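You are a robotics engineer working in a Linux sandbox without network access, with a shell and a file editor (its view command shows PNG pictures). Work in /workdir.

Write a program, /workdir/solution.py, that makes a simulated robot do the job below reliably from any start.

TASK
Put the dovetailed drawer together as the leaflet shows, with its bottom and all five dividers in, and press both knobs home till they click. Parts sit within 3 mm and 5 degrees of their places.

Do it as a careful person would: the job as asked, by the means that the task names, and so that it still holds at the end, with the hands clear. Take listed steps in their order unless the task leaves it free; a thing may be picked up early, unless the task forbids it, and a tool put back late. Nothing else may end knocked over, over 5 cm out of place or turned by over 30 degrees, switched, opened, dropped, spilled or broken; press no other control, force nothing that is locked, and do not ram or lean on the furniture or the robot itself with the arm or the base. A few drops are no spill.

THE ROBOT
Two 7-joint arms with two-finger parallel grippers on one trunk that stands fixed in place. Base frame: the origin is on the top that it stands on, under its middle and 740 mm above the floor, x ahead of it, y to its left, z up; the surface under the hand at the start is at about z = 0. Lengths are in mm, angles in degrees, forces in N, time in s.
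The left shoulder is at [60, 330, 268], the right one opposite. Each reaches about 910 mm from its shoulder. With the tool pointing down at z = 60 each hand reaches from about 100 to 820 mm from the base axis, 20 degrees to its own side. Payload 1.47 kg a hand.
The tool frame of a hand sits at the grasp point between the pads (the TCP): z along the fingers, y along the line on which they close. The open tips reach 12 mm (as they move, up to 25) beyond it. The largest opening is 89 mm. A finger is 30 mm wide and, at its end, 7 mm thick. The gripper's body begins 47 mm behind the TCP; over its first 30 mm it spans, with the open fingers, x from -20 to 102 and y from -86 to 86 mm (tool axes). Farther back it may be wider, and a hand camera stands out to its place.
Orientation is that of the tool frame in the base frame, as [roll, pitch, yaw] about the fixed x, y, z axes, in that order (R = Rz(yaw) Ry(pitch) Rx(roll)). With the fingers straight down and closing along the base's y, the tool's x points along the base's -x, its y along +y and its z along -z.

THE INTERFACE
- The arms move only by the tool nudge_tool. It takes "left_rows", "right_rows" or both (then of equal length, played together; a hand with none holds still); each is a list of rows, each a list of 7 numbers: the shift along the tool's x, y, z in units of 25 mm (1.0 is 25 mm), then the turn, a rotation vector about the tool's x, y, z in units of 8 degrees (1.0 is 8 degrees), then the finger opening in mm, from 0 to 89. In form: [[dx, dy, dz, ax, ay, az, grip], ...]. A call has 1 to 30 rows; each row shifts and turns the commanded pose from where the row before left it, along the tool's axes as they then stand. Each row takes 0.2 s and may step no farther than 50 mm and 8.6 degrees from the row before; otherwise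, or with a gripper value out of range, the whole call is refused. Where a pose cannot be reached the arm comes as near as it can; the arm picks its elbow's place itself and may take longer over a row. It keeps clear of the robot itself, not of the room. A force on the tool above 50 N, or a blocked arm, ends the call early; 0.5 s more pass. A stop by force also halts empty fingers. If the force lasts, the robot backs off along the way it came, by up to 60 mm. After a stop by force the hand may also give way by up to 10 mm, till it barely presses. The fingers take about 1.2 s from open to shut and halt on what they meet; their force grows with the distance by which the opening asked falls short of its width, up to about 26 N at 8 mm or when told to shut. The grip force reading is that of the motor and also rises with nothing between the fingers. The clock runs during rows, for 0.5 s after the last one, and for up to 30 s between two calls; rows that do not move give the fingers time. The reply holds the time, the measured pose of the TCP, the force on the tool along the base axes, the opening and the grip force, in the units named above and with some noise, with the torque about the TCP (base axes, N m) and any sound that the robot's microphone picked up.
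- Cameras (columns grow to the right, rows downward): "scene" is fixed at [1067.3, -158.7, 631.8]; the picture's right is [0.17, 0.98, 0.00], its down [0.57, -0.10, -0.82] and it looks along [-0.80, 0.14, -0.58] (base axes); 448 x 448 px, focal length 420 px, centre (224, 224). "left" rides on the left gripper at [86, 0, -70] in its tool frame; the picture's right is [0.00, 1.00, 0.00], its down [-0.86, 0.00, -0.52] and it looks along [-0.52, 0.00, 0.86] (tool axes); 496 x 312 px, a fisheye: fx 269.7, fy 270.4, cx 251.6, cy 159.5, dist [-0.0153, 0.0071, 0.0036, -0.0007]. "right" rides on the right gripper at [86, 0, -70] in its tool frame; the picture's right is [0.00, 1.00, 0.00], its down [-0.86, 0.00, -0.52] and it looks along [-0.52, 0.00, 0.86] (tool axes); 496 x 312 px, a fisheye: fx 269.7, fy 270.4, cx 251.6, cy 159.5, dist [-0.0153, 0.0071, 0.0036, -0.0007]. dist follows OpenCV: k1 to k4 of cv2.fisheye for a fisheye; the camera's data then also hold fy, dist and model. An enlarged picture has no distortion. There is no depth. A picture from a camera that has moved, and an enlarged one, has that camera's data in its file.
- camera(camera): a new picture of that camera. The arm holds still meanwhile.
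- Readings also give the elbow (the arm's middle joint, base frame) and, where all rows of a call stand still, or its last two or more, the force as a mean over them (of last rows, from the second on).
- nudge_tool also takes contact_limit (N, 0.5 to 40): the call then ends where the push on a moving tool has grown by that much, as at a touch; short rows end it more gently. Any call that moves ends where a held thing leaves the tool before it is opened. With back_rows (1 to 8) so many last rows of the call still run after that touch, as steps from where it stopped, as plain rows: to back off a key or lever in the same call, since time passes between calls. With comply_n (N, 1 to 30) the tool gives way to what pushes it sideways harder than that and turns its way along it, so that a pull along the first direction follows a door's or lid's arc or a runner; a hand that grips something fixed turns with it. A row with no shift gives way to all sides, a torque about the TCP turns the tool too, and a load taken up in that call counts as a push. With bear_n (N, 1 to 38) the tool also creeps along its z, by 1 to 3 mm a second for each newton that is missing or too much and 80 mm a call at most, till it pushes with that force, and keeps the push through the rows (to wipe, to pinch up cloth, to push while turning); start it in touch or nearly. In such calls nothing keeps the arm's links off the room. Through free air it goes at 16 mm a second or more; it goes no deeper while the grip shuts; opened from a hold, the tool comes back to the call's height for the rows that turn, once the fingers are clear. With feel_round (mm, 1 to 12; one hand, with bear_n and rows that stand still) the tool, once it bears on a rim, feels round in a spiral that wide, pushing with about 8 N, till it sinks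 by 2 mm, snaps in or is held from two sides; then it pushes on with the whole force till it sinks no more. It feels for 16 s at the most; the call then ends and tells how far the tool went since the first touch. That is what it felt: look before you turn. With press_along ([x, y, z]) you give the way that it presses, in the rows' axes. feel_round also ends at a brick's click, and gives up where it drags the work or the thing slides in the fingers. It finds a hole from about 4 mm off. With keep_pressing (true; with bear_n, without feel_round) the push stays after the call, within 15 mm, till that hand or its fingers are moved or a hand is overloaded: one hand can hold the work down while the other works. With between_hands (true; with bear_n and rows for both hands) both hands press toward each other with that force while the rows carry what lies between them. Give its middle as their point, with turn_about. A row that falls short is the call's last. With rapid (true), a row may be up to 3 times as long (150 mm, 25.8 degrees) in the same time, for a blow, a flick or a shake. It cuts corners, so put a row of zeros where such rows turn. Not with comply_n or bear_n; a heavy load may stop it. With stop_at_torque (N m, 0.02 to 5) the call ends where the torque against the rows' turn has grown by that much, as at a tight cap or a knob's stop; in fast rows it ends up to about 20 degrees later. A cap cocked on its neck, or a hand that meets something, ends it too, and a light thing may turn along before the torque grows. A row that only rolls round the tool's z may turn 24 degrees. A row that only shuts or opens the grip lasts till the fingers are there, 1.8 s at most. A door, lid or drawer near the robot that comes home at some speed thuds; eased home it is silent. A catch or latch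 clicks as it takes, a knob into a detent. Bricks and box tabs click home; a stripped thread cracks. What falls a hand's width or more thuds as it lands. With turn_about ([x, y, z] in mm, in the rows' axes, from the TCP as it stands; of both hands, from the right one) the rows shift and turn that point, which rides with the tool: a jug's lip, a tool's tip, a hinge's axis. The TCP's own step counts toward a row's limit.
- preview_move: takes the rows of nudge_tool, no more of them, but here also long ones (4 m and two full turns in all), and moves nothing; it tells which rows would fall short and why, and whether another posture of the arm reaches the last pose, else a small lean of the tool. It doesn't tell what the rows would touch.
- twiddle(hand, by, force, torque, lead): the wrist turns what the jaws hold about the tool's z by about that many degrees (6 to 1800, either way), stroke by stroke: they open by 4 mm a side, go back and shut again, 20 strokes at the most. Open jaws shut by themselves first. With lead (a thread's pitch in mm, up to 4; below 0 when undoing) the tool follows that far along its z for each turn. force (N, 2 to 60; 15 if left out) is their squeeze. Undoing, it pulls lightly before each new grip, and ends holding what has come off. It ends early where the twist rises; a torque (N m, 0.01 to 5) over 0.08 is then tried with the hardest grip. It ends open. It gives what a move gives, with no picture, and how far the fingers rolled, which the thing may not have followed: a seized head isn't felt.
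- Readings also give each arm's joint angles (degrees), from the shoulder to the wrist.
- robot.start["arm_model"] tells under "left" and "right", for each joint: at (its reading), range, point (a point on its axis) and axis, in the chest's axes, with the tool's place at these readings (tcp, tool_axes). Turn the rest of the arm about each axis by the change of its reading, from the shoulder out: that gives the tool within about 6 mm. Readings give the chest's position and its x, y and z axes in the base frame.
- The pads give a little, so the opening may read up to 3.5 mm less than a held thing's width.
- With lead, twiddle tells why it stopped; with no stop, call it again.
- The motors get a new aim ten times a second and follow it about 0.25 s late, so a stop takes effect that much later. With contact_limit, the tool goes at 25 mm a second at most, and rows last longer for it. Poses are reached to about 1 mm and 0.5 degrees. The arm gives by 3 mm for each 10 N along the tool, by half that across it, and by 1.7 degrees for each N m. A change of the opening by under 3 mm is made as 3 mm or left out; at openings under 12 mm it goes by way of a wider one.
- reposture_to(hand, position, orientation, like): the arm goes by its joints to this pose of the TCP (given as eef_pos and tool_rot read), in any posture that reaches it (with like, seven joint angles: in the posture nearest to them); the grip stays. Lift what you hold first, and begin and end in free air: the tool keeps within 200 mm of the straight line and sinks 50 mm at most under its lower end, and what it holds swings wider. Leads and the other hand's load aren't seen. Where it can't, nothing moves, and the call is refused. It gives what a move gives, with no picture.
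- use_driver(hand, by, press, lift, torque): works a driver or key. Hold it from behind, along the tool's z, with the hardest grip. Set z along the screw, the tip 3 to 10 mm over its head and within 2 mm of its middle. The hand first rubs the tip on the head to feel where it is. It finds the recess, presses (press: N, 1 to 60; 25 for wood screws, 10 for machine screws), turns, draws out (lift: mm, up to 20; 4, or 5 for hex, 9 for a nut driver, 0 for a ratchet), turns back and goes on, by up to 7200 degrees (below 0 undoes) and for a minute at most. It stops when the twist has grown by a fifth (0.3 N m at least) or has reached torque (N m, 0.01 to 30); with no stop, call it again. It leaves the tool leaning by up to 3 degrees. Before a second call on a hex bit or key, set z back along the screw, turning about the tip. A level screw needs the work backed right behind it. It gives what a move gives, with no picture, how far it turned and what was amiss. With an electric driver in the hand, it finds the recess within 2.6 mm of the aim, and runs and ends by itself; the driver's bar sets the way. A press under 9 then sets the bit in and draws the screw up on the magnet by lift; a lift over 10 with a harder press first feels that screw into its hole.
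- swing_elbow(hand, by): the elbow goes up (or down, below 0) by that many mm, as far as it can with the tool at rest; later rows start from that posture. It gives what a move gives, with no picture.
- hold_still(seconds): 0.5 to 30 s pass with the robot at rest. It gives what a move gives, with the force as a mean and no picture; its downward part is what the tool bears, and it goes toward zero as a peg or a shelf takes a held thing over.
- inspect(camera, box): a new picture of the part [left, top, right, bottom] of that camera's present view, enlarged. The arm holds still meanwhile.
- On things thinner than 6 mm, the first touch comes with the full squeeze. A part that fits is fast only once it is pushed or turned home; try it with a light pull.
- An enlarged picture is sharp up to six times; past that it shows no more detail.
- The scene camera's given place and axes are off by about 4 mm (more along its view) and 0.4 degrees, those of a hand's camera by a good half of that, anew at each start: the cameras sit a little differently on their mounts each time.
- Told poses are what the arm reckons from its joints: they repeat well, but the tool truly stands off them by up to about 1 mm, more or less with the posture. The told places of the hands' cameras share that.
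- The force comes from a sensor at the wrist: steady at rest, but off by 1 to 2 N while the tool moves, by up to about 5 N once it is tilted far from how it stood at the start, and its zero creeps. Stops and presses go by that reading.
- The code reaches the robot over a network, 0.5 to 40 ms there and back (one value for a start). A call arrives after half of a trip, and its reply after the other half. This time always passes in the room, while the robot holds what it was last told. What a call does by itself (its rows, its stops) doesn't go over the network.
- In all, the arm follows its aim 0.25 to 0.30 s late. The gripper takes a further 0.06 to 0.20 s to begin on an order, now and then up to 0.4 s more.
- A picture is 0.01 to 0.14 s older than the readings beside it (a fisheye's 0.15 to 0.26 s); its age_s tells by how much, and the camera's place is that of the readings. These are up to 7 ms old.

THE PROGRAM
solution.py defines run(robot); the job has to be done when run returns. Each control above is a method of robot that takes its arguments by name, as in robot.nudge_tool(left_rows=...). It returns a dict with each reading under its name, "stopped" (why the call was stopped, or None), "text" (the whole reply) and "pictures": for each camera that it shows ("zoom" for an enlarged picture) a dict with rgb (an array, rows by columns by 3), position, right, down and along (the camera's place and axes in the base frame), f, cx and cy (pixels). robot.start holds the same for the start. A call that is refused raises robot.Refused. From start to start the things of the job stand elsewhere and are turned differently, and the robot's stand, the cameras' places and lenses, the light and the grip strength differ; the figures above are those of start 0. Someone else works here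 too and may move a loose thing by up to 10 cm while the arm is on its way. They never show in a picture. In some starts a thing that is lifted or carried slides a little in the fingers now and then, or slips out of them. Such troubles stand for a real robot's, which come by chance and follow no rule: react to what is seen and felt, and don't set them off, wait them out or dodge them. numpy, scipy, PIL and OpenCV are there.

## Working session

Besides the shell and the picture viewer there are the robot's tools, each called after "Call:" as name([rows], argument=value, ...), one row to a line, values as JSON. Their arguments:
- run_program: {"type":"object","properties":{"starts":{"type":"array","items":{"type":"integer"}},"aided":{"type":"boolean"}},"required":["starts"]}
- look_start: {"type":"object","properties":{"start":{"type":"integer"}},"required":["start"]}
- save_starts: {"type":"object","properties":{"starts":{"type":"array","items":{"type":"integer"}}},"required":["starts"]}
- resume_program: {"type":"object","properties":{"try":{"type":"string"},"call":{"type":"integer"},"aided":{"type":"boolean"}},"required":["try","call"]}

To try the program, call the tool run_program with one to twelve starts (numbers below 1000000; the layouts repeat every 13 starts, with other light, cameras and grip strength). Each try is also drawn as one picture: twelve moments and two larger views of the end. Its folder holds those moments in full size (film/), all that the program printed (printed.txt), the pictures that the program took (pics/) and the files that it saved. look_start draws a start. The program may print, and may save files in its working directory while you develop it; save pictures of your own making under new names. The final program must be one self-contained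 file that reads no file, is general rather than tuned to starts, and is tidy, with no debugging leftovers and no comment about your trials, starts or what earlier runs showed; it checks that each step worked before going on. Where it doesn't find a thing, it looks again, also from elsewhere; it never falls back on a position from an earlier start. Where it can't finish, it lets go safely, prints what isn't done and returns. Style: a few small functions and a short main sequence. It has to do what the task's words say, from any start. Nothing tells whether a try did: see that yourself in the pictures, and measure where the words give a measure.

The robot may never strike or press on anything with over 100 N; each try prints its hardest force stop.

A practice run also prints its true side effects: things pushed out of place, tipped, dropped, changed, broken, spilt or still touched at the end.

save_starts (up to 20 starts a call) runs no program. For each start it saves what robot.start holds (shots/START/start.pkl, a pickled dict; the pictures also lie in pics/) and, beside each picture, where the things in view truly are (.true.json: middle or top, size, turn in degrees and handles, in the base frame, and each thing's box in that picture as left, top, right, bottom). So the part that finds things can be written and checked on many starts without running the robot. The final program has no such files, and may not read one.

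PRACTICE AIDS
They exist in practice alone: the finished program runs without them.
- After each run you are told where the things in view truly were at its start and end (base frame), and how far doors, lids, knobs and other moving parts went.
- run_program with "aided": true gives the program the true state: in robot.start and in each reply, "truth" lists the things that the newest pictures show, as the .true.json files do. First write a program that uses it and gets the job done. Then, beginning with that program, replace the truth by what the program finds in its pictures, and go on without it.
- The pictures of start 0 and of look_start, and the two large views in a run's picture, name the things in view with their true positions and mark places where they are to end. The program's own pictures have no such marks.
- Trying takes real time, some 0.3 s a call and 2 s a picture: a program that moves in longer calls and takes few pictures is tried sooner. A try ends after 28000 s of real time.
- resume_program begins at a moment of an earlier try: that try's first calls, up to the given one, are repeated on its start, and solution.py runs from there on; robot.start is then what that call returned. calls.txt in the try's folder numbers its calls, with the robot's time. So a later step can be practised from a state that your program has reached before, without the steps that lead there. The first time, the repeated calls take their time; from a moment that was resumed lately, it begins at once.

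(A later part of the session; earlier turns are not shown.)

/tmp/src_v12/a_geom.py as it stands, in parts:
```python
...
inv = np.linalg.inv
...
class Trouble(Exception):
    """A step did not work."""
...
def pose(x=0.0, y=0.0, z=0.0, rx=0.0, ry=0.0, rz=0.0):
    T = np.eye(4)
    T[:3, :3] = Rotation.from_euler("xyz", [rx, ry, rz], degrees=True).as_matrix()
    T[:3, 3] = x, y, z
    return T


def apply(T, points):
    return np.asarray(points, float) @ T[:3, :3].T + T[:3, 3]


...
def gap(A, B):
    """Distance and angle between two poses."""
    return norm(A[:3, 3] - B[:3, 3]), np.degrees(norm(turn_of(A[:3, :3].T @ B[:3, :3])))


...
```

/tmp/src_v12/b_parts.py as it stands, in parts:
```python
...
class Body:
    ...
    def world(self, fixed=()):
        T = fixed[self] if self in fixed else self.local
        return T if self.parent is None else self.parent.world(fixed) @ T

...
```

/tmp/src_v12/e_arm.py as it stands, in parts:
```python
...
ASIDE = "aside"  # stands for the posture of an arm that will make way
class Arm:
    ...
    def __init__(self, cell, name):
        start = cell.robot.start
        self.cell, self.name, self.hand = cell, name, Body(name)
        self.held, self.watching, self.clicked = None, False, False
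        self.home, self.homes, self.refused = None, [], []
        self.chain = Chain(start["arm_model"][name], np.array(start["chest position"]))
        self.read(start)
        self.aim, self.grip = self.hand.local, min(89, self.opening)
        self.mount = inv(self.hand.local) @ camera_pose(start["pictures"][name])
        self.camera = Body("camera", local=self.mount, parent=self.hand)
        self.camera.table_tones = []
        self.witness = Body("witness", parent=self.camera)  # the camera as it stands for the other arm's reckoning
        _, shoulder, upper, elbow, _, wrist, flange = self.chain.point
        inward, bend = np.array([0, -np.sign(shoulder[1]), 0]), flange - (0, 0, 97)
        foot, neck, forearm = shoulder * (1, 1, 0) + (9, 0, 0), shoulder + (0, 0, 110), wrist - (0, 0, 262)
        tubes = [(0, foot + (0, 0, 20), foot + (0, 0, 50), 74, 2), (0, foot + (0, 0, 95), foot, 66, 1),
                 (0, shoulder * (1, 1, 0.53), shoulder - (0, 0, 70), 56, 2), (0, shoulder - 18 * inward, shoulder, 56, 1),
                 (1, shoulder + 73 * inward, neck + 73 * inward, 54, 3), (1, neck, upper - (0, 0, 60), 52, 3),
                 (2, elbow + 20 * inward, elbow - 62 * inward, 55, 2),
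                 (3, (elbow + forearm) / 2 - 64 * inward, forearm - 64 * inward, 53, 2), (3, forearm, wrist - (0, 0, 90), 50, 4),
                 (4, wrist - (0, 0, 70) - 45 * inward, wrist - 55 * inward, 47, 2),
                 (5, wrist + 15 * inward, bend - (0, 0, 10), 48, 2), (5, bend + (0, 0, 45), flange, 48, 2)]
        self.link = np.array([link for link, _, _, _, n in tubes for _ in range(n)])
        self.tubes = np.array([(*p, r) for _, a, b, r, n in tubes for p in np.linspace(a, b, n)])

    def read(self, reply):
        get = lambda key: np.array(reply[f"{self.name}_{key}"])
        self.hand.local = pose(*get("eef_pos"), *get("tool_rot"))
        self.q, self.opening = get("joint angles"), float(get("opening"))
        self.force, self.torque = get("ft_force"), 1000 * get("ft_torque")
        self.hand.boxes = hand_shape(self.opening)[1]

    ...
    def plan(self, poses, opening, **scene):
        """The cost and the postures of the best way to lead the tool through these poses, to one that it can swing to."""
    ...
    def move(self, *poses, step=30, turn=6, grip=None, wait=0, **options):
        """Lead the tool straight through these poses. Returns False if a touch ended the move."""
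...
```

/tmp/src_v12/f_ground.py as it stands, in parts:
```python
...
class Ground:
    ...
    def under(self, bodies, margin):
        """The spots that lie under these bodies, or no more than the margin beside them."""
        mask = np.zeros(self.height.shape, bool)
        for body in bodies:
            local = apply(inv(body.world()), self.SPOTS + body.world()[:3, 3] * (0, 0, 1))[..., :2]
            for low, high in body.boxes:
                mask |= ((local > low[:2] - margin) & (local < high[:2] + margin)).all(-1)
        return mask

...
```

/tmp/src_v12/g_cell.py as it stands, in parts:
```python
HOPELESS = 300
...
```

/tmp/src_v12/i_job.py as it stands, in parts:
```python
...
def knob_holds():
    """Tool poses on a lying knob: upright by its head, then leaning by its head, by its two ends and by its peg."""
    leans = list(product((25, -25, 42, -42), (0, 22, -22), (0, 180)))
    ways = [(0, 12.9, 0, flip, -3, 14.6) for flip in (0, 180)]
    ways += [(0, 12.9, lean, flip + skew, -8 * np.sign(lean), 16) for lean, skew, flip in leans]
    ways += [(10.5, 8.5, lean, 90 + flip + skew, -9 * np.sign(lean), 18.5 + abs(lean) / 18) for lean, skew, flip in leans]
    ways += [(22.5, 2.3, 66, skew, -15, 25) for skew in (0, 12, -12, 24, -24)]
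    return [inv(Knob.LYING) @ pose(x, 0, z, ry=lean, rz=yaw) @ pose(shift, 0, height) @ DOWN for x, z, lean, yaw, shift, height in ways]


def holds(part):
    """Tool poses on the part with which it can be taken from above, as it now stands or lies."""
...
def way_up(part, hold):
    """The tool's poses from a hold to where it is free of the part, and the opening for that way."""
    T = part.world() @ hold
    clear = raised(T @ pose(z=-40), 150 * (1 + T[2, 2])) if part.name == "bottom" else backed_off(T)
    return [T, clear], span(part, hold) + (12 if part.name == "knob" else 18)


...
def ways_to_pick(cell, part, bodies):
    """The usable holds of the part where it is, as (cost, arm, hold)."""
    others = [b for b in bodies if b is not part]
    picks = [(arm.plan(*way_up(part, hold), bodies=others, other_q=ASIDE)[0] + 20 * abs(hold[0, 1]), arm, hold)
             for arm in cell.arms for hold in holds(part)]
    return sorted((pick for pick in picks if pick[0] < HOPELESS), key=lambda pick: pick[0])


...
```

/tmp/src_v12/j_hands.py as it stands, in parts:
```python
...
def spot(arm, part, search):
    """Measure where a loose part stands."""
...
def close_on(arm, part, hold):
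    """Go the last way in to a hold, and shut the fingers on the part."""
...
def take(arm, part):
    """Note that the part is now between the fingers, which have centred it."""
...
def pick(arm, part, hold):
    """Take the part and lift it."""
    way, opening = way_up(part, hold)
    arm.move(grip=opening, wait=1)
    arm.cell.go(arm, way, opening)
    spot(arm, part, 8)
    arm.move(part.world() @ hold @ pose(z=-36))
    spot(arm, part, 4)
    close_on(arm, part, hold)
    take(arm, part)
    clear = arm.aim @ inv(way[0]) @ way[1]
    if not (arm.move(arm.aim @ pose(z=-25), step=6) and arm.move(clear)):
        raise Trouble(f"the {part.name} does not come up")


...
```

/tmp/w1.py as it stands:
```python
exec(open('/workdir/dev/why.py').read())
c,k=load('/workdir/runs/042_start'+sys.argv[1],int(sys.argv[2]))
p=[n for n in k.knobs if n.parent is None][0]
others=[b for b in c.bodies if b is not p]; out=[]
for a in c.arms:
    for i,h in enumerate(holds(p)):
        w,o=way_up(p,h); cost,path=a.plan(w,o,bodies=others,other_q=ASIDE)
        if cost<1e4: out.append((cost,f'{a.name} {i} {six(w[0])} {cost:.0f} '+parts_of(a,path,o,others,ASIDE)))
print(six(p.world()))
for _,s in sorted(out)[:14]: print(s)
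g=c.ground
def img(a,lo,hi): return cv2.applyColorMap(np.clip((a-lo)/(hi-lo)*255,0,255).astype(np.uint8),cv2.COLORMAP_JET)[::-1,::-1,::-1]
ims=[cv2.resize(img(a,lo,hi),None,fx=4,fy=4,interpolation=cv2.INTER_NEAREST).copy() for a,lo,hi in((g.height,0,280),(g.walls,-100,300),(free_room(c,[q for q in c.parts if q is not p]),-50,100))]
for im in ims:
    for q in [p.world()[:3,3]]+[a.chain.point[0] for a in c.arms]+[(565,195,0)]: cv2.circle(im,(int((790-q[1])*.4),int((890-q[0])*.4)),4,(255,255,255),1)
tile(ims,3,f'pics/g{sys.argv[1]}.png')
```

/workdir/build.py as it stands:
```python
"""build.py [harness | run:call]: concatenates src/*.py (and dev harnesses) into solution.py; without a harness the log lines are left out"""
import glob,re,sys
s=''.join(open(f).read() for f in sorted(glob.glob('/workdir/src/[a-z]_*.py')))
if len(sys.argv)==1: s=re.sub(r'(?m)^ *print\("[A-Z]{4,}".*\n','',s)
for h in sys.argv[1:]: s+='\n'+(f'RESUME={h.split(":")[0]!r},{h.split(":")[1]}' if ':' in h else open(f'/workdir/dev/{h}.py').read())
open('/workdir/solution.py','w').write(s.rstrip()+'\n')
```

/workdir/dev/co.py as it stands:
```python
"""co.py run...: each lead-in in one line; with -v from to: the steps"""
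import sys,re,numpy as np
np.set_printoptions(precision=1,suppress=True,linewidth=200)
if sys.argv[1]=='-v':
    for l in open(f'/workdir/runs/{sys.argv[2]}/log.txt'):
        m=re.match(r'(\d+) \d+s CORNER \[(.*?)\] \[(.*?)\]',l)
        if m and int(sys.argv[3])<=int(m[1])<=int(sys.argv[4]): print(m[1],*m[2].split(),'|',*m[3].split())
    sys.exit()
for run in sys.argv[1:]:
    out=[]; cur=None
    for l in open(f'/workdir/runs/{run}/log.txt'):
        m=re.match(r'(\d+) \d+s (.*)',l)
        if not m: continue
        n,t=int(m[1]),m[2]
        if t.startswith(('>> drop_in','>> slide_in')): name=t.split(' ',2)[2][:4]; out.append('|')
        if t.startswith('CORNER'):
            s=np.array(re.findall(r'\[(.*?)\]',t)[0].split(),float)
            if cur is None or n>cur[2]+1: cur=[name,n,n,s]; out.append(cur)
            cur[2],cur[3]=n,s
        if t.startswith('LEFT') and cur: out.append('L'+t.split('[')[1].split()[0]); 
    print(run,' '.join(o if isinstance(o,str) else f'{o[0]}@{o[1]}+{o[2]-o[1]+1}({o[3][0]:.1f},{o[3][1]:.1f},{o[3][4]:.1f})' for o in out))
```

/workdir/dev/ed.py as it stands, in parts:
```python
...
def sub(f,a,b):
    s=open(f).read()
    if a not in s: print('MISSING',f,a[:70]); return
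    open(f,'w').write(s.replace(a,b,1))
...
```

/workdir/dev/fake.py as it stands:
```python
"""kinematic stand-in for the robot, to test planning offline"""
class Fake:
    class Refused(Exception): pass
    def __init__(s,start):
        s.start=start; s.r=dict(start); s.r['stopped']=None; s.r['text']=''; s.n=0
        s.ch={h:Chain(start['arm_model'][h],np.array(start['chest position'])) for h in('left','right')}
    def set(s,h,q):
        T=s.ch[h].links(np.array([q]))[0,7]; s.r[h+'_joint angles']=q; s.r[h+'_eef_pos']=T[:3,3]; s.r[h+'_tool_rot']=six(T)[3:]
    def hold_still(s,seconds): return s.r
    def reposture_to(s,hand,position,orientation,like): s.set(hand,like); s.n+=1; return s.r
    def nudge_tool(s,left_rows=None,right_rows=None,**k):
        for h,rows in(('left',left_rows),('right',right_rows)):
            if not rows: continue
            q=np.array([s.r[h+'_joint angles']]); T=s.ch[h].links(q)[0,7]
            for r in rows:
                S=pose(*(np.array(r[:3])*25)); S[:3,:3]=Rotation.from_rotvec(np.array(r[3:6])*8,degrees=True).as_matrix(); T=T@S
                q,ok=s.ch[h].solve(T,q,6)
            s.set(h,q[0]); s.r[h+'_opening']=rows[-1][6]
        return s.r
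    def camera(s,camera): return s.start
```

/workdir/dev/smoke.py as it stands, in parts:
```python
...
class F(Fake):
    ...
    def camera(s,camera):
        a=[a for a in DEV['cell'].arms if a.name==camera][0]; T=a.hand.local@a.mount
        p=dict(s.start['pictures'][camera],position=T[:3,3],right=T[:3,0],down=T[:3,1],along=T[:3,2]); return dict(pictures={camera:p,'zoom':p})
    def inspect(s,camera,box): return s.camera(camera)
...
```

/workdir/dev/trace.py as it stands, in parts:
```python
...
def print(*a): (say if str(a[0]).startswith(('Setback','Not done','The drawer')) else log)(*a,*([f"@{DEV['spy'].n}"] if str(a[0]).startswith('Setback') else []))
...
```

```bash
cd /workdir; cat > /tmp/e1.py <<'EOF'
exec(open('dev/ed.py').read())
sub('src/f_ground.py','''            local = apply(inv(body.world()), self.SPOTS + body.world()[:3, 3] * (0, 0, 1))[..., :2]
            for low, high in body.boxes:
                mask |= ((local > low[:2] - margin) & (local < high[:2] + margin)).all(-1)
''','''            local, up = apply(inv(body.world()), self.SPOTS), body.world()[2, :3] + 1e-9
            for low, high in body.boxes:
                a, b = (low - margin - local) / up, (high + margin - local) / up
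                mask |= np.minimum(a, b).max(-1) < np.maximum(a, b).min(-1)
''')
sub('src/e_arm.py','''        self.home, self.homes, self.refused = None, [], []
''','''        self.home, self.homes, self.refused, self.misses = None, [], [], []
''')
sub('src/i_job.py','''    """The usable holds of the part where it is, as (cost, arm, hold)."""
    others = [b for b in bodies if b is not part]
    picks = [(arm.plan(*way_up(part, hold), bodies=others, other_q=ASIDE)[0] + 20 * abs(hold[0, 1]), arm, hold)
             for arm in cell.arms for hold in holds(part)]
    return sorted((pick for pick in picks if pick[0] < HOPELESS), key=lambda pick: pick[0])
''','''    """The usable holds of the part where it is, as (cost, arm, hold); those that have failed before cost more."""
    others, picks = [b for b in bodies if b is not part], []
    for arm, hold in product(cell.arms, holds(part)):
        cost = arm.plan(*way_up(part, hold), bodies=others, other_q=ASIDE)[0] + 20 * abs(hold[0, 1])
        failures = sum(np.less(gap(part.world() @ hold, T), (25, 30)).all() for T in arm.misses)
        picks += [(cost + 30 * failures, arm, hold)] * int(cost < HOPELESS)
    return sorted(picks, key=lambda pick: pick[0])
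''')
sub('src/i_job.py','for skew in (0, 12, -12, 24, -24)]','for skew in (0, 12, -12)]')
sub('src/j_hands.py','''    arm.move(part.world() @ hold @ pose(z=-36))
    spot(arm, part, 4)
    close_on(arm, part, hold)
    take(arm, part)
''','''    arm.misses.append(part.world() @ hold)  # till it has worked
    if not arm.move(part.world() @ hold @ pose(z=-36), step=5, contact_limit=9):
        raise Trouble(f"the hand meets something on its way to the {part.name}")
    spot(arm, part, 4)
    close_on(arm, part, hold)
    arm.misses.pop()
    take(arm, part)
''')
EOF
python3 /tmp/e1.py; python3 build.py trace; cat dev/load.py; (python3 /tmp/w1.py 135 1152 & python3 /tmp/w1.py 136 1102 > /tmp/o136; wait; cat /tmp/o136)
```

```text
import glob
for _f in sorted(glob.glob('/workdir/src/[a-z]_*.py'))+['/workdir/dev/dbg.py']:
    exec(compile(open(_f).read(),_f,'exec'))
[ 158. -301.   13.   -0.   15.  100.]
left 34 [ 157. -290.   30. -180.   25.   32.] 6 things/self/ground [0. 6. 0.] swung [0.] strain 0 q [64. 42. 13. 96. 25. 39. 86.]
left 32 [ 157. -290.   30. -180.   25.   10.] 6 things/self/ground [0. 6. 0.] swung [0.] strain 0 q [65. 48. 12. 83. 20. 54. 71.]
left 46 [ 163. -287.   30. -180.   42.   32.] 7 things/self/ground [1. 0. 6.] swung [0.] strain 0 q [56. 44. 17. 96. 46. 43. 64.]
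left 44 [ 164. -289.   30. -180.   42.   10.] 9 things/self/ground [1. 1. 7.] swung [0.] strain 0 q [58. 54. 14. 77. 33. 65. 59.]
left 36 [ 157. -291.   30. -180.   25.  -12.] 15 things/self/ground [ 0. 13.  2.] swung [0.] strain 0 q [70. 55.  5. 68. 19. 71. 53.]
left 18 [ 159. -296.   30. -180.  -42. -102.] 16 things/self/ground [ 0. 15.  0.] swung [0.] strain 2 q [  18.   71.   62.  107. -108.   20.   39.]
left 25 [ 159. -296.   30. -180.   42.   78.] 18 things/self/ground [ 1. 15.  1.] swung [0.] strain 2 q [ 75.  38.   8. 106. 105.  10.  56.]
left 41 [ 163. -287.   30.  180.  -42. -148.] 21 things/self/ground [ 0. 15.  6.] swung [0.] strain 0 q [  55.   45.   18.   97.   45.   43. -116.]
left 39 [ 164. -289.   30.  180.  -42. -170.] 22 things/self/ground [ 0. 15.  7.] swung [0.] strain 0 q [  58.   54.   14.   77.   33.   65. -121.]
right 46 [ 163. -287.   30. -180.   42.   32.] 25 things/self/ground [ 1. 17.  6.] swung [0.] strain 2 q [-90.   7. 116. 164. -10.  61.   5.]
right 44 [ 164. -289.   30. -180.   42.   10.] 33 things/self/ground [ 1. 23.  7.] swung [0.] strain 2 q [ 134.    7. -117.  164.   11.   62.   -4.]
left 13 [ 158. -301.   31. -180.   25.   78.] 33 things/self/ground [ 0. 32.  0.] swung [0.] strain 0 q [ 91.  38. -10. 106.  48.  18. 118.]
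left 6 [ 158. -301.   31. -180.  -25. -102.] 33 things/self/ground [ 0. 32.  0.] swung [0.] strain 1 q [ 35.  52.  47. 104. -58.  23.  12.]
left 52 [ 155. -262.   26. -180.  -66.  -92.] 50 things/self/ground [ 8.  0. 40.] swung [0.] strain 3 q [  85.   34.   -8.  125.  160.   46. -167.]
[  90. -422.   13.    0.   15.   -3.]
right 50 [ 129. -423.   26. -180.  -66.  177.] 58 things/self/ground [ 8. 49.  0.] swung [0.] strain 0 q [ 45.  40. -54. 151.  13.  73. 147.]
right 51 [ 129. -420.   26. -180.  -66. -171.] 61 things/self/ground [ 8. 52.  0.] swung [0.] strain 0 q [ 53.  37. -53. 154.   9.  69. 149.]
right 52 [ 128. -427.   26.  180.  -66.  165.] 64 things/self/ground [ 8. 56.  0.] swung [0.] strain 0 q [ 36.  42. -55. 148.  17.  77. 146.]
right 25 [  94. -423.   30. -180.   42.  -25.] 147 things/self/ground [  1. 143.   0.] swung [0.] strain 2 q [  77.   19. -112.  171.    7.   58.  -24.]
right 14 [  95. -422.   30. -180.  -42.  177.] 150 things/self/ground [  0. 146.   0.] swung [0.] strain 4 q [ 101.   22. -121.  175.    2.   56.  153.]
right 21 [  95. -422.   30. -180.   42.   -3.] 171 things/self/ground [  1. 166.   5.] swung [0.] strain 3 q [-156.   22.  117.  173.  -40.   68.    6.]
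left 16 [  94. -420.   30. -180.  -42. -161.] 175 things/self/ground [  0. 173.   2.] swung [20.] strain 1 q [ 74.  80.   9.  30.  35.  70. -98.]
left 23 [  94. -420.   30.  180.   42.   19.] 176 things/self/ground [  1. 173.   2.] swung [1.] strain 1 q [74. 81.  7. 30. 37. 70. 82.]
right 18 [  94. -423.   30.  180.  -42.  155.] 184 things/self/ground [  0. 182.   0.] swung [42.] strain 2 q [-114.  -54.   94.  167.   43.   74.  126.]
right 13 [  89. -421.   31. -180.   25.  -25.] 199 things/self/ground [  0. 180. 149.] swung [0.] strain 15 q [ -2. -67. -73. 179. -64.  91.  20.]
right 6 [  89. -421.   31.  180.  -25.  155.] 209 things/self/ground [  0. 182.  63.] swung [132.] strain 25 q [  -8.  -56.  -65.  180.  -58.   80. -166.]
right 22 [  85. -423.   30.  180.   42. -161.] 232 things/self/ground [  1. 223.   2.] swung [0.] strain 6 q [   9.   26. -125.  177.   47.   70.   -3.]
right 17 [  85. -423.   30. -180.  -42.   19.] 238 things/self/ground [  0. 232.  10.] swung [9.] strain 5 q [  -7.   45. -102.  175.   60.   87.  166.]
right 23 [  94. -420.   30.  180.   42.   19.] 251 things/self/ground [  1. 239.   3.] swung [30.] strain 9 q [-151.   27.  125.  178.  -48.   71.    3.]
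```

```bash
cd /workdir; grep -n "Setback\|>> slide_in\|LEFT bottom" runs/042_start141/log.txt | cut -c1-200; python3 dev/co.py 042_start141; python3 dev/fl.py 042_start141 540 575 | cut -c1-260; python3 dev/fl.py 042_start141 648 660 | cut -c1-260
```

```text
117:144 330s Setback: the front has slipped out of the left hand. @144
452:501 928s >> slide_in_bottom bottom
707:651 1121s Setback: the bottom does not go in. @651
713:654 1126s >> slide_in_bottom bottom
924:780 1282s Setback: the bottom does not go in. @780
930:783 1287s >> slide_in_bottom bottom
1173:923 1464s Setback: the bottom does not go in. @923
1179:926 1469s >> slide_in_bottom bottom
1352:1030 1606s LEFT bottom [3.9 3.6] 1.5
2547:1653 2372s Setback: the left arm finds no clear way. @1653
042_start141 | | | bott@572+75(-3.2,0.6,-3.0) | bott@703+73(-3.4,0.6,-3.0) | bott@845+74(-3.0,0.6,-3.0) | bott@976+44(-0.7,1.5,1.6) L3.9 | L-0.2 | long@1156+41(-0.4,0.1,-1.3) L-0.3 | long@1268+40(-0.4,-0.3,-1.4) L-0.5 | shor@1378+32(-0.5,0.3,0.2) L-0.2 | shor@1481+32(-0.4,-0.2,-0.2) L19.8 L0.3 | shor@1589+32(-0.7,0.3,-0.2) L19.4 L-0. L2.7 L1.6
541 F53/5v fro 1 ls .85 rs .82 bot .82
548 F55/5v fro 1 ls .85 rs .79 bot .91
557 F59/6v fro .96 ls .88 rs .87 bot .85
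566 F60/6v fro .98 ls .91 rs .89 bot .87
651 Setback: the bottom does not go in @651
651 >> stand_clear
654 >> slide_in_bottom bottom
660 F62/1v fro 1 ls .89 rs .97
```

```bash
cd /workdir; for r in "530 572" "800 846" "935 977"; do set -- $r; awk -v a=$1 -v b=$2 '$1>=a && $1<=b' runs/042_start141/log.txt | grep "FIT#" | cut -c1-420; echo; done; python3 dev/co.py -v 042_start141 970 1030; cat dev/rf.py | head -30
```

```text
541 976s FIT#52 5 views; drawer: moved [-0.8 -0.3  0.9 -0.1 -0.  -0. ]; witness: moved [ 0.1  0.5 -0.1 -0.3 -0.  -0.1]; left side: moved [ 0.   0.  -0.5  0.2 -0.4 -0.4]; right side: moved [-0.  -0.   0.4  0.2 -0.1 -0.7]; bottom: moved [-0.5 -0.3 -3.3  0.   0.3 -0. ];
541 976s FIT#53 5 views; drawer: moved [-0.8 -0.2  1.  -0.   0.   0. ]; witness: moved [-0.1  0.4 -0.2 -0.3 -0.  -0.1]; left side: moved [ 0.  -0.  -0.6  0.1 -0.4 -0.5]; right side: moved [ 0.  -0.   0.4  0.2 -0.1 -0.7]; bottom: moved [-0.3 -0.4 -3.1  0.1  0.3  0.1];
548 981s FIT#54 5 views; drawer: moved [ 0.   0.1 -0.1  0.  -0.   0.1]; witness: moved [-0.2 -0.1  0.1  0.   0.  -0.1]; left side: moved [ 0.  -0.  -0.3  0.1 -0.  -0.1]; right side: moved [ 0.   0.   0.1  0.   0.  -0.1]; bottom: moved [ 0.3  0.1 -2.4  0.1 -0.1  0. ];
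548 981s FIT#55 5 views; drawer: moved [ 0.   0.  -0.1 -0.  -0.   0.1]; witness: moved [-0.2 -0.2  0.2 -0.   0.1 -0.1]; left side: moved [-0.  -0.  -0.3  0.1 -0.  -0. ]; right side: moved [-0.  -0.  -0.1  0.  -0.1 -0.1]; bottom: moved [ 0.3  0.1 -2.4  0.1 -0.1  0. ];
557 989s FIT#56 6 views; drawer: moved [ 0.   0.2 -0.4  0.1  0.   0.3]; witness: moved [-0.3 -0.  -0.   0.   0.  -0.2]; left side: moved [-0.  -0.   0.4  0.   0.2 -0.2]; right side: moved [ 0.  -0.   0.1 -0.1  0.2 -0.3]; bottom: moved [ 0.1  0.1 -0.3  0.  -0.2 -0.1];
557 989s FIT#57 6 views; drawer: moved [-0.   0.3 -0.5 -0.1  0.1  0.2]; witness: moved [-0.9 -0.6  0.8  0.   0.2  0. ]; left side: moved [-0.  -0.   0.7  0.2  0.  -0.2]; right side: moved [ 0.  -0.  -0.4 -0.1 -0.2 -0.2]; bottom: moved [-0.5 -0.1  2.9 -0.1  0.2  0. ];
557 989s FIT#58 6 views; drawer: moved [-0.   0.  -0.4 -0.1  0.1  0.2]; witness: moved [-0.6  0.5  0.5 -0.   0.2  0.1]; left side: moved [-0.  -0.   0.4  0.2  0.2 -0.2]; right side: moved [ 0.   0.  -0.5 -0.1 -0.2 -0.3]; bottom: moved [ 0.3 -0.1  0.9 -0.  -0.2  0.1];
557 989s FIT#59 6 views; drawer: moved [-0.   0.1 -0.  -0.3 -0.  -0.1]; witness: moved [-0.2  0.6 -0.3  0.2 -0.   0.1]; left side: moved [ 0.   0.   0.  -0.  -0.3 -0. ]; right side: moved [ 0.  -0.  -0.7  0.2 -0.5  0.1]; bottom: moved [ 0.1  0.  -0.9  0.   0.1  0.1];
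566 1002s FIT#60 6 views; drawer: moved [ 0.   0.1  0.3 -0.3 -0.  -0. ]; witness: moved [-0.3  0.2 -0.2  0.1  0.   0. ]; left side: moved [ 0.  -0.  -0.5  0.1 -0.3 -0. ]; right side: moved [ 0.  -0.  -0.2 -0.  -0.2  0. ]; bottom: moved [-0.1  0.  -0.5  0.   0.1  0. ];

805 1313s FIT#72 5 views; drawer: moved [-0.6 -0.2  0.8  0.  -0.   0.1]; witness: moved [ 0.2  0.5 -0.2 -0.2 -0.1 -0.1]; left side: moved [ 0.   0.   0.2  0.1 -0.4 -0.3]; right side: moved [ 0.   0.   0.5 -0.1 -0.1 -0.1]; bottom: moved [ 0.2  0.  -2.  -0.1  0.3  0.1];
805 1313s FIT#73 5 views; drawer: moved [-0.6 -0.3  1.1 -0.1 -0.1  0.1]; witness: moved [ 0.3  1.5 -0.3 -0.  -0.2 -0.1]; left side: moved [-0.   0.   0.1  0.1 -0.5 -0.2]; right side: moved [ 0.  -0.   0.2  0.  -0.2 -0. ]; bottom: moved [ 0.4  0.  -2.6 -0.1  0.3  0.2];
812 1317s FIT#74 5 views; drawer: moved [-0.1  0.1 -0.1 -0.   0.   0. ]; witness: moved [-0.1  0.1  0.   0.  -0.  -0. ]; left side: moved [ 0.  -0.  -0.1  0.  -0.1 -0. ]; right side: moved [-0. -0. -0.  0. -0. -0.]; bottom: moved [ 0.1 -0.  -1.2  0.1 -0.1  0.1];
812 1317s FIT#75 5 views; drawer: moved [-0.1  0.1 -0.1 -0.1  0.   0. ]; witness: moved [-0.1  0.1  0.   0.  -0.  -0. ]; left side: moved [ 0.  -0.  -0.   0.  -0.1  0. ]; right side: moved [ 0.  -0.  -0.1  0.  -0.1  0. ]; bottom: moved [ 0.1 -0.  -1.2  0.1 -0.   0. ];
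821 1324s FIT#76 6 views; drawer: moved [-0.2 -0.2 -0.3  0.1  0.1  0.2]; witness: moved [ 0.1 -0.4  0.4 -0.2  0.  -0.1]; left side: moved [ 0.  -0.   0.1  0.   0.1 -0. ]; right side: moved [-0.  -0.  -1.3  0.  -0.4 -0.1]; bottom: moved [-0.8 -0.1  1.1  0.   0.4  0.1];
821 1324s FIT#77 6 views; drawer: moved [-0.3  0.  -0.4 -0.   0.1 -0. ]; witness: moved [-0.1 -0.2  0.5 -0.1  0.   0.1]; left side: moved [ 0.  -0.  -0.  -0.   0.1 -0.2]; right side: moved [-0.   0.  -1.2  0.1 -1.   0. ]; bottom: moved [-0.9 -0.1  1.8 -0.   0.4 -0. ];
821 1324s FIT#78 6 views; drawer: moved [-0.3 -0.1 -0.4 -0.1  0.1 -0. ]; witness: moved [-0.   0.  -0.4  0.1  0.1 -0. ]; left side: moved [ 0.  -0.   0.  -0.1 -0.1 -0.1]; right side: moved [ 0.   0.  -0.5 -0.  -0.3 -0.7]; bottom: moved [-0.2 -0.  -0.2  0.   0.2  0. ];
821 1324s FIT#79 6 views; drawer: moved [-0.  -0.   0.1  0.   0.   0. ]; witness: moved [ 0.   0.1 -0.1  0.1 -0.  -0.1]; left side: moved [-0.   0.  -0.1 -0.1 -0.  -0. ]; right side: moved [ 0.   0.   0.1 -0.   0.  -0. ]; bottom: moved [-0.4  0.  -0.2 -0.   0.1 -0. ];
832 1338s FIT#80 6 views; drawer: moved [ 0.1  0.1 -0.2  0.1 -0.   0. ]; witness: moved [ 0.2 -0.2  0.1 -0.  -0.1 -0.1]; left side: moved [-0.  -0.  -0.1  0.1  0.1  0. ]; right side: moved [ 0.  -0.  -0.5  0.1  0.1 -0. ]; bottom: moved [-0.1 -0.   0.7  0.  -0.  -0. ];
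832 1338s FIT#81 6 views; drawer: moved [ 0.2  0.5 -0.3 -0.  -0.1  0.1]; witness: moved [-0.6  0.2 -0.1  0.2  0.1  0. ]; left side: moved [ 0.  -0.  -0.4  0.1 -0.  -0.1]; right side: moved [ 0.  -0.  -0.1 -0.1  0.  -0.1]; bottom: moved [ 0.3 -0.1 -0.3  0.   0.1  0.2];
832 1338s FIT#82 6 views; drawer: moved [ 0.   0.2 -0.  -0.  -0.   0. ]; witness: moved [-0.3  0.   0.   0.   0.1  0.1]; left side: moved [ 0.  -0.   0.   0.1  0.  -0.1]; right side: moved [ 0.  0. -0. -0. -0. -0.]; bottom: moved [ 0.4 -0.  -0.   0.  -0.1  0.1];
841 1348s FIT#83 6 views; drawer: moved [-0.1 -0.2  0.1 -0.2  0.  -0.1]; witness: moved [-0.  -0.1  0.1 -0.1  0.   0.1]; left side: moved [ 0.  -0.  -0.3  0.1 -0.1  0. ]; right side: moved [ 0.   0.  -0.3  0.  -0.2  0. ]; bottom: moved [-0.2  0.  -0.3 -0.  -0.1 -0.1];

944 1491s FIT#86 5 views; drawer: moved [-0.5 -0.3  0.5  0.1 -0.   0.2]; witness: moved [ 0.3  0.1  0.1 -0.3 -0.1 -0. ]; left side: moved [ 0.   0.   0.1  0.1 -0.5 -0. ]; right side: moved [ 0.  -0.   0.5  0.1 -0.1  0.1]; bottom: moved [ 0.6 -0.1  0.2 -0.   0.1  0.2];
944 1491s FIT#87 5 views; drawer: moved [-0.4  0.4  0.5  0.7 -0.  -0.5]; witness: moved [ 0.7  2.8 -3.5 -0.3 -0.1 -0.2]; left side: moved [ 0.   0.   0.1  0.1 -0.1 -0.1]; right side: moved [0.  0.  0.5 0.1 0.5 0.8]; bottom: moved [ 0.9 -0.1 -1.5  0.  -0.   0.3];
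951 1495s FIT#88 5 views; drawer: moved [-0.1  0.1  0.1  0.  -0.   0. ]; witness: moved [-0.2 -0.   0.  -0.   0.  -0.1]; left side: moved [ 0.  -0.  -0.   0.1  0.  -0. ]; right side: moved [-0.  -0.  -0.3  0.  -0.1 -0. ]; bottom: moved [ 0.1 -0.  -1.1  0.1 -0.1  0.1];
951 1495s FIT#89 5 views; drawer: moved [-0.1  0.1  0.1 -0.  -0.   0. ]; witness: moved [-0.2 -0.   0.  -0.   0.  -0.1]; left side: moved [-0.  -0.   0.1  0.1  0.  -0. ]; right side: moved [-0.  -0.  -0.3  0.  -0.1 -0. ]; bottom: moved [ 0.2 -0.1 -1.4  0.1 -0.1  0.2];
960 1502s FIT#90 6 views; drawer: moved [-0.   0.2  0.1 -0.1  0.2  0.2]; witness: moved [-0.7  0.3 -0.4  0.1  0.2  0.1]; left side: moved [ 0.  -0.  -0.4 -0.   0.1 -0.2]; right side: moved [ 0.  -0.  -0.7 -0.1 -0.3 -0.2]; bottom: moved [ 0.1  0.1  0.2  0.1  0.3 -0. ];
960 1502s FIT#91 6 views; drawer: moved [-0.1 -0.   0.2 -0.3  0.2  0.1]; witness: moved [-0.7  1.1 -0.1  0.2  0.2  0.2]; left side: moved [ 0.   0.  -0.5 -0.  -0.1 -0.2]; right side: moved [ 0.   0.  -1.2  0.  -0.7 -0.2]; bottom: moved [ 0.   0.1  0.1  0.1  0.3 -0. ];
960 1502s FIT#92 6 views; drawer: moved [-0.   0.2  0.2 -0.2  0.2  0. ]; witness: moved [-0.4  1.  -0.3  0.3  0.   0.1]; left side: moved [ 0.  -0.  -0.6 -0.1 -0.1 -0.2]; right side: moved [ 0.   0.  -0.3 -0.1 -0.2 -0.7]; bottom: moved [ 0.  -0.  -0.7 -0.   0.2  0.1];
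960 1502s FIT#93 6 views; drawer: moved [-0.   0.2  0.   0.   0.  -0.2]; witness: moved [ 0.2  0.5 -0.3  0.2 -0.2  0.1]; left side: moved [ 0.  -0.  -0.5 -0.1 -0.1 -0.1]; right side: moved [-0.  -0.  -0.5  0.  -0.2  0.1]; bottom: moved [ 0.3 -0.1 -1.1  0.  -0.1  0.1];
971 1514s FIT#94 6 views; drawer: moved [ 0.   0.  -0.3  0.1 -0.  -0. ]; witness: moved [ 0.2  0.2  0.1  0.  -0.1  0.1]; left side: moved [ 0.  -0.   0.3 -0.1  0.2  0.1]; right side: moved [ 0.  -0.  -0.3 -0.   0.1  0.1]; bottom: moved [-0.  0. -0.  0.  0. -0.];

976 2.7 0.6 0. 2.7 0.6 0. | -0. -0.1 -0.2 -0. -0. 0.
977 2.7 0.6 -1. 2.7 0.6 0. | 0. -0. -0.1 0. -0.1 -0.1
978 2.7 0.6 -2. 2.7 0.6 0. | 0.2 -0.1 0.3 0.2 -0.1 -0.8
979 2.7 0.6 -3. 2.7 0.6 0. | 0.2 -0. 0.2 0.2 -0.1 -0.9
980 2.7 0.6 -4. 2.7 0.6 0. | 0. 0. -0.1 0. 0. -0.2
981 2.7 0.6 -5. 2.7 0.6 0. | 0.3 -0.1 0.7 0.3 0. -0.9
982 2.7 0.6 -6. 2.7 0.6 0. | 0.1 -0. 0.4 0.1 0. -0.4
983 2.7 0.6 -7. 2.7 0.6 0. | 0.3 -0. 0.5 0.3 0.2 -1.1
984 2.7 0.6 -8. 2.7 0.6 0. | 0.2 0.1 0.2 0.2 0.2 -0.8
985 2.7 0.6 -9. 2.7 0.6 0. | 0.2 0. 0.3 0.2 0.1 -0.6
986 2.7 0.6 -10. 2.7 0.6 0. | 0.2 0.1 0.2 0.2 0.2 -0.6
987 2.7 0.6 -11. 2.7 0.6 0. | -0.2 0.2 -0.8 -0.2 0.3 0.2
988 2.7 0.6 -12. 2.7 0.6 0. | 0. 0.4 -0.1 0. 0.2 -0.2
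989 2.7 0.6 -13. 2.7 0.6 0. | 0.3 0.4 0.7 0.3 0.2 -1.
990 2.7 0.6 -14. 2.7 0.6 0. | 0.2 0.4 0.6 0.2 0.2 -0.8
991 2.7 0.6 -15. 2.7 0.6 0. | 0.1 0.4 0. 0.1 0.3 -0.9
992 2.7 0.6 -16. 2.7 0.6 0. | 0.3 0.4 0.5 0.3 0.2 -1.1
993 2. 0.6 -16. 2. 0.6 0. | 0.2 0.4 0.4 0.2 0.2 -1.
994 1.2 0.6 -16. 1.2 0.6 0. | 0.2 0.4 0.4 0.2 0.3 -0.8
995 0.4 0.6 -16. 0.4 0.6 0. | 0.2 0.5 0.4 0.2 0.2 -0.9
996 -0.3 0.6 -16. -0.3 0.6 0. | 0.2 0.6 0. 0.2 0.2 -0.6
997 -1.1 0.6 -16. -1.1 0.6 0. | 0.2 0.6 0.4 0.2 0.2 -0.8
998 -1.8 0.6 -16. -1.8 0.6 0. | 0.2 0.5 0.1 0.2 0.3 -0.7
999 -1.8 0.6 -16. -1.8 0.6 0. | 0.1 0.6 0.1 0.1 0.3 -0.7
1000 -1.8 0.6 -16. -1.8 0.6 -1. | 0.2 0.4 0.3 0.2 0.1 -0.8
1001 -1.8 0.6 -16. -1.8 0.6 -2. | 0.2 0.6 0.2 0.2 0.2 -0.5
1002 -1.8 0.6 -16. -1.8 0.6 -3. | -0.1 0.6 -0.1 -0.1 0.2 -0.
1003 -1.8 0.6 -16. -1.8 0.6 -4. | 0.1 0.3 -0.1 0.1 0.4 -0.1
1004 -1.8 0.6 -16. -1.8 0.6 -5. | 0.1 0.3 -0.2 0.1 0.4 -0.3
1005 -1.8 0.6 -16. -1.8 0.6 -6. | 0.1 0.5 -0.1 0.1 0.4 -0.4
1006 -1.8 0.6 -16. -1.8 0.6 -7. | -0. 0.3 -0.1 -0. 0.3 -0.
1007 -1.8 0.6 -16. -1.8 0.6 -8. | 0. 0.4 -0.2 0. 0.4 -0.
1008 -1.8 0.6 -16. -1.8 0.6 -9. | 0.1 0.4 -0.3 0.1 0.4 -0.2
1009 -1.8 0.6 -16. -1.8 0.6 -10. | 0.1 0.4 0. 0.1 0.4 -0.4
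1010 -1.8 0.6 -16. -1.8 0.6 -11. | 0. 0.4 -0.1 0. 0.5 -0.4
1011 -1.8 0.6 -16. -1.8 0.6 -12. | 0. 0.5 0.2 0. 0.6 -0.5
1012 -1.8 0.6 -16. -1.8 0.6 -13. | -0.1 0.5 -0.7 -0.1 0.6 0.1
1013 -1.8 0.6 -16. -1.8 0.6 -14. | -0.1 0.7 -0.3 -0.1 0.7 -0.1
1014 -1.8 0.6 -16. -1.8 0.6 -15. | -0. 0.3 -0.2 -0. 0.4 -0.1
1015 -1.8 0.6 -16. -1.8 0.6 -16. | 0.1 0.4 0.1 0.1 0.5 -0.5
1016 -1.2 0.8 -16. -1.2 0.8 -16. | -0.2 0.7 -0.7 -0.2 0.8 0.2
1017 -1. 1.1 -16. -1. 1.1 -16. | -0.2 0.5 -0.6 -0.2 0.6 0.2
1018 -0.8 1.2 -16. -0.8 1.3 -16. | -0.2 0.5 -0.7 -0.2 0.6 0.2
1019 -0.7 1.5 -16. -0.7 1.6 -16. | -0.2 0.5 -0.7 -0.2 0.6 0.2
"""replay of logged fits: Replay(run).at(i) -> views,bodies,free,search"""
import os; os.environ['OPENBLAS_NUM_THREADS']='1'
exec(open('/workdir/dev/load.py').read()); exec(open('/workdir/dev/fake.py').read())
class Replay:
    def __init__(s,d):
        s.d=glob.glob(f'/workdir/runs/{d}')[0]; s.cell=Cell(Fake(pickle.load(open(s.d+'/start.pkl','rb')))); s.kit=Kit(); s.cell.parts=s.kit.parts
        s.B=s.kit.parts+[s.kit.drawer]+[x for a in s.cell.arms for x in(a.hand,a.camera,a.witness)]; s.F=pickle.load(open(s.d+'/fits.pkl','rb'))
        calls=[l.split() for l in open(s.d+'/calls.txt')]; shots=[int(c[0]) for c in calls if c[3] in('camera','inspect')]
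        fs=sorted((f for f in glob.glob(s.d+'/pics/*.png') if '/000_' not in f),key=lambda f:int(os.path.basename(f).split('_')[0]))
        if 'runs/018' in s.d:
            ref=[int(l.split()[0]) for l in open(s.d+'/log.txt') if 'REFUSED' in l]
            for r in ref: shots=[n+(n>=r) for n in shots]
        shots=shots[-len(fs):]; s.files={f"{n:03d}_{os.path.basename(f)[:-4].split('_')[1]}":f for n,f in zip(shots,fs)}
    def set(s,snap):
        for b,(T,p,pv,bx) in zip(s.B,snap): b.local,b.parent,b.pivot,b.boxes=T,None if p is None else s.B[p],pv,bx
    def pic(s,p): return dict(p,rgb=np.array(Image.open(s.files[p['file']]).convert('RGB')))
    def at(s,i,when='after'):
        f=s.F[i]; s.set(f[when])
        return [View(s.pic(p),s.B[c],{s.B[h]:T for h,T in H.items()}) for p,c,H in f['views']],s.cell.bodies,{s.B[k]:u for k,u in f['free'].items()},f['search']
if __name__=='__main__':
    os.path.exists('pics/m.png') and os.remove('pics/m.png')
    R=Replay(sys.argv[1]); ims=[]
    for i in map(int,sys.argv[2:]):
        V,B,free,_=R.at(i); sh=[b for b in B if len(b.points) and any(b.rides(f) for f in free)]
        ims+=[overlay(v,B,sh,1) for v in V]
    tile(ims,min(3,len(ims)))
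```

```bash
cd /workdir; python3 dev/rf.py 042_start141 60 && cp pics/m.png pics/m60.png; python3 dev/rf.py 042_start141 94 && cp pics/m.png pics/m94.png; python3 -c "
from PIL import Image; print(Image.open('/workdir/pics/m60.png').size)"
```

```text
(1488, 992)
```

View /workdir/pics/m60.png

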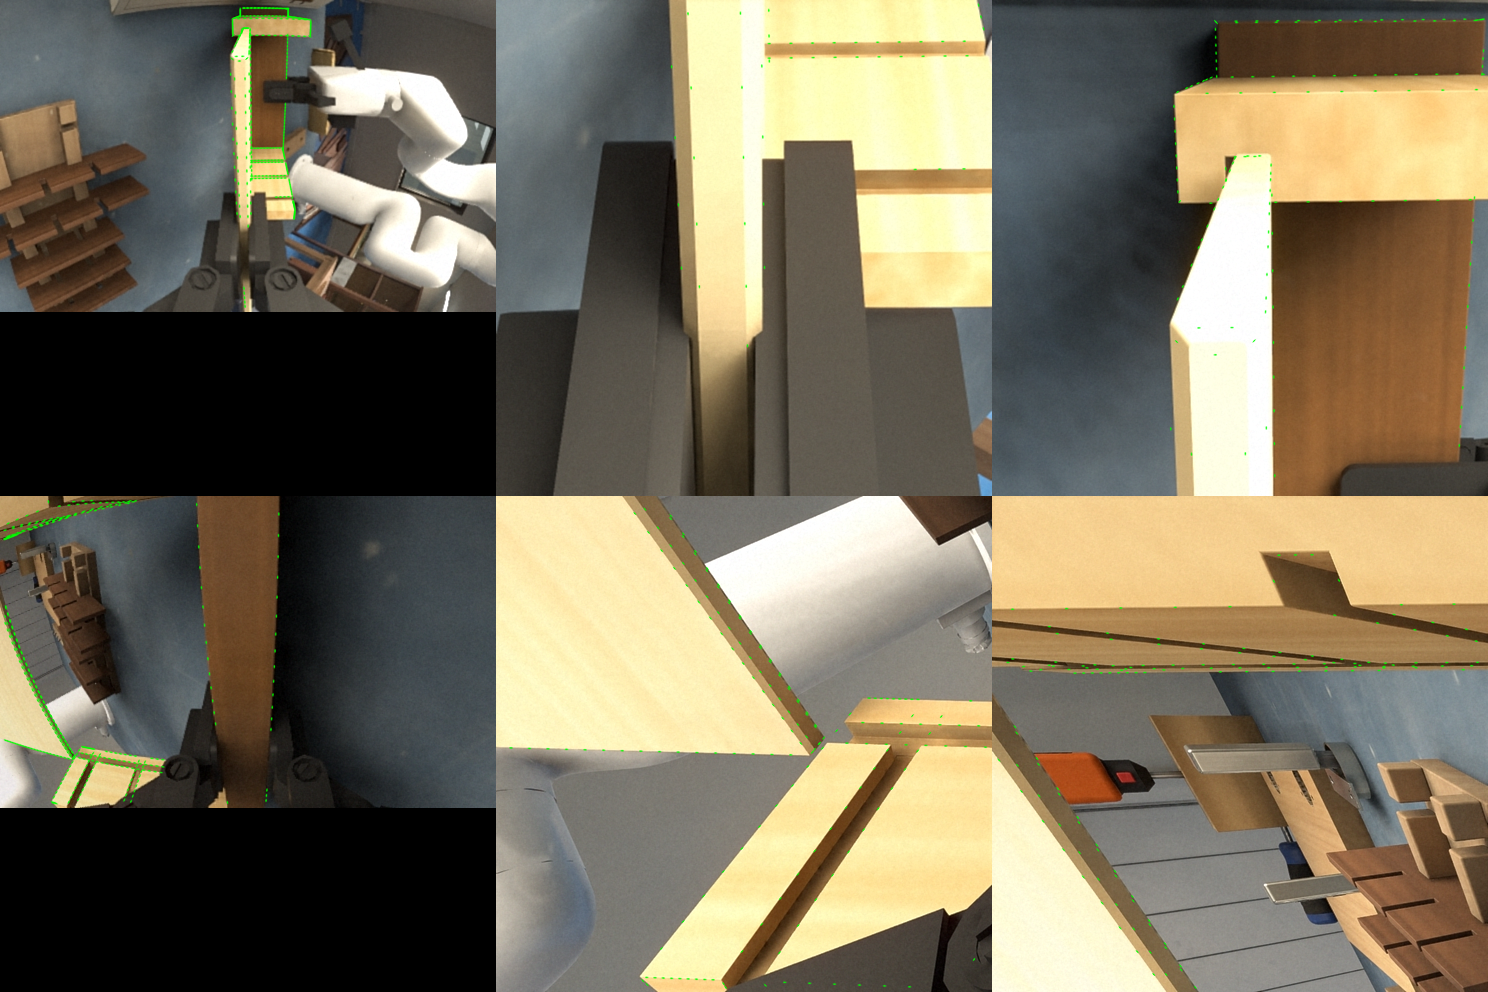

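```bash
cd /workdir; sed -n 612,618p runs/042_start141/calls.txt; grep -a "^61[2-6] " runs/042_start141/log.txt | cut -c1-200; cp solution.py /tmp/sol_trace.py; cat > solution.py <<'EOF'
def run(robot):
    for cam in ("left", "right"):
        r = robot.camera(camera=cam)
        for t in r.get("truth", []):
            if "drawer" in t["name"]: print(cam, t)
    for cam, boxes in (("left", ([210,0,310,100],[200,130,320,250],[30,220,130,312],[0,0,100,100])), ("right", ([210,0,310,100],[200,130,320,250],[30,220,130,312],[0,0,100,100]))):
        for b in boxes: robot.inspect(camera=cam, box=b)
    robot.inspect(camera="scene", box=[120,120,330,330])
EOF
```

```text
612 1063.2 s nudge_tool
613 1064.6 s nudge_tool
614 1065.9 s nudge_tool
615 1067.3 s nudge_tool
616 1068.7 s nudge_tool
617 1070.0 s nudge_tool
618 1071.4 s nudge_tool
612 1063s    nudge l n4 limNone pos [344.8 108.7 194.8] rot [128.   -2.4   2.8] F [ 0.6  0.5 -0.6] M [0.23, -0.01, -0.15] o 5.2 q [ 26 -29 -10 161  67  48 -30]   
612 1063s CORNER [ -3.2   0.6 -16.   -3.2   1.2  -3.5] [ 0.1  0.7  0.6  0.1  0.3 -0.3]
613 1065s    nudge l n4 limNone pos [345.9 108.7 194.5] rot [127.9  -2.2   2.3] F [ 0.3  0.6 -0.4] M [0.21, -0.09, -0.07] o 5.2 q [ 26 -28 -10 161  66  48 -30]   
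613 1065s CORNER [ -3.2   0.6 -16.   -3.2   1.2  -4.5] [-0.   0.7 -0.1 -0.   0.1  0.6]
614 1066s    nudge l n4 limNone pos [347.1 108.5 194.6] rot [128.1  -1.9   2.1] F [0.6 2.2 1.4] M [0.19, -0.18, 0.01] o 5.2 q [ 26 -28 -10 160  66  49 -30]   
614 1066s CORNER [ -3.2   0.6 -16.   -3.2   1.2  -5.5] [ 0.1  0.6  0.5  0.1 -0.2  2.3]
615 1067s    nudge l n4 limNone pos [344.6 108.3 194.9] rot [128.1  -2.3   2.4] F [ 0.7  0.1 -1.2] M [0.17, -0.03, -0.13] o 5.2 q [ 26 -29 -10 161  66  48 -30]   
615 1067s CORNER [ -3.2   0.6 -16.   -3.2   1.2  -3. ] [ 0.2  0.8  0.2  0.2  0.4 -0.6]
616 1069s    nudge l n4 limNone pos [344.8 108.4 195. ] rot [128.1  -2.3   2.4] F [ 0.6  0.2 -1.1] M [0.16, -0.03, -0.12] o 5.2 q [ 26 -29 -10 161  66  48 -30]   
616 1069s CORNER [ -3.2   0.6 -16.   -3.2   0.   -3. ] [ 0.1  0.8  0.1  0.1  0.4 -0.4]
```

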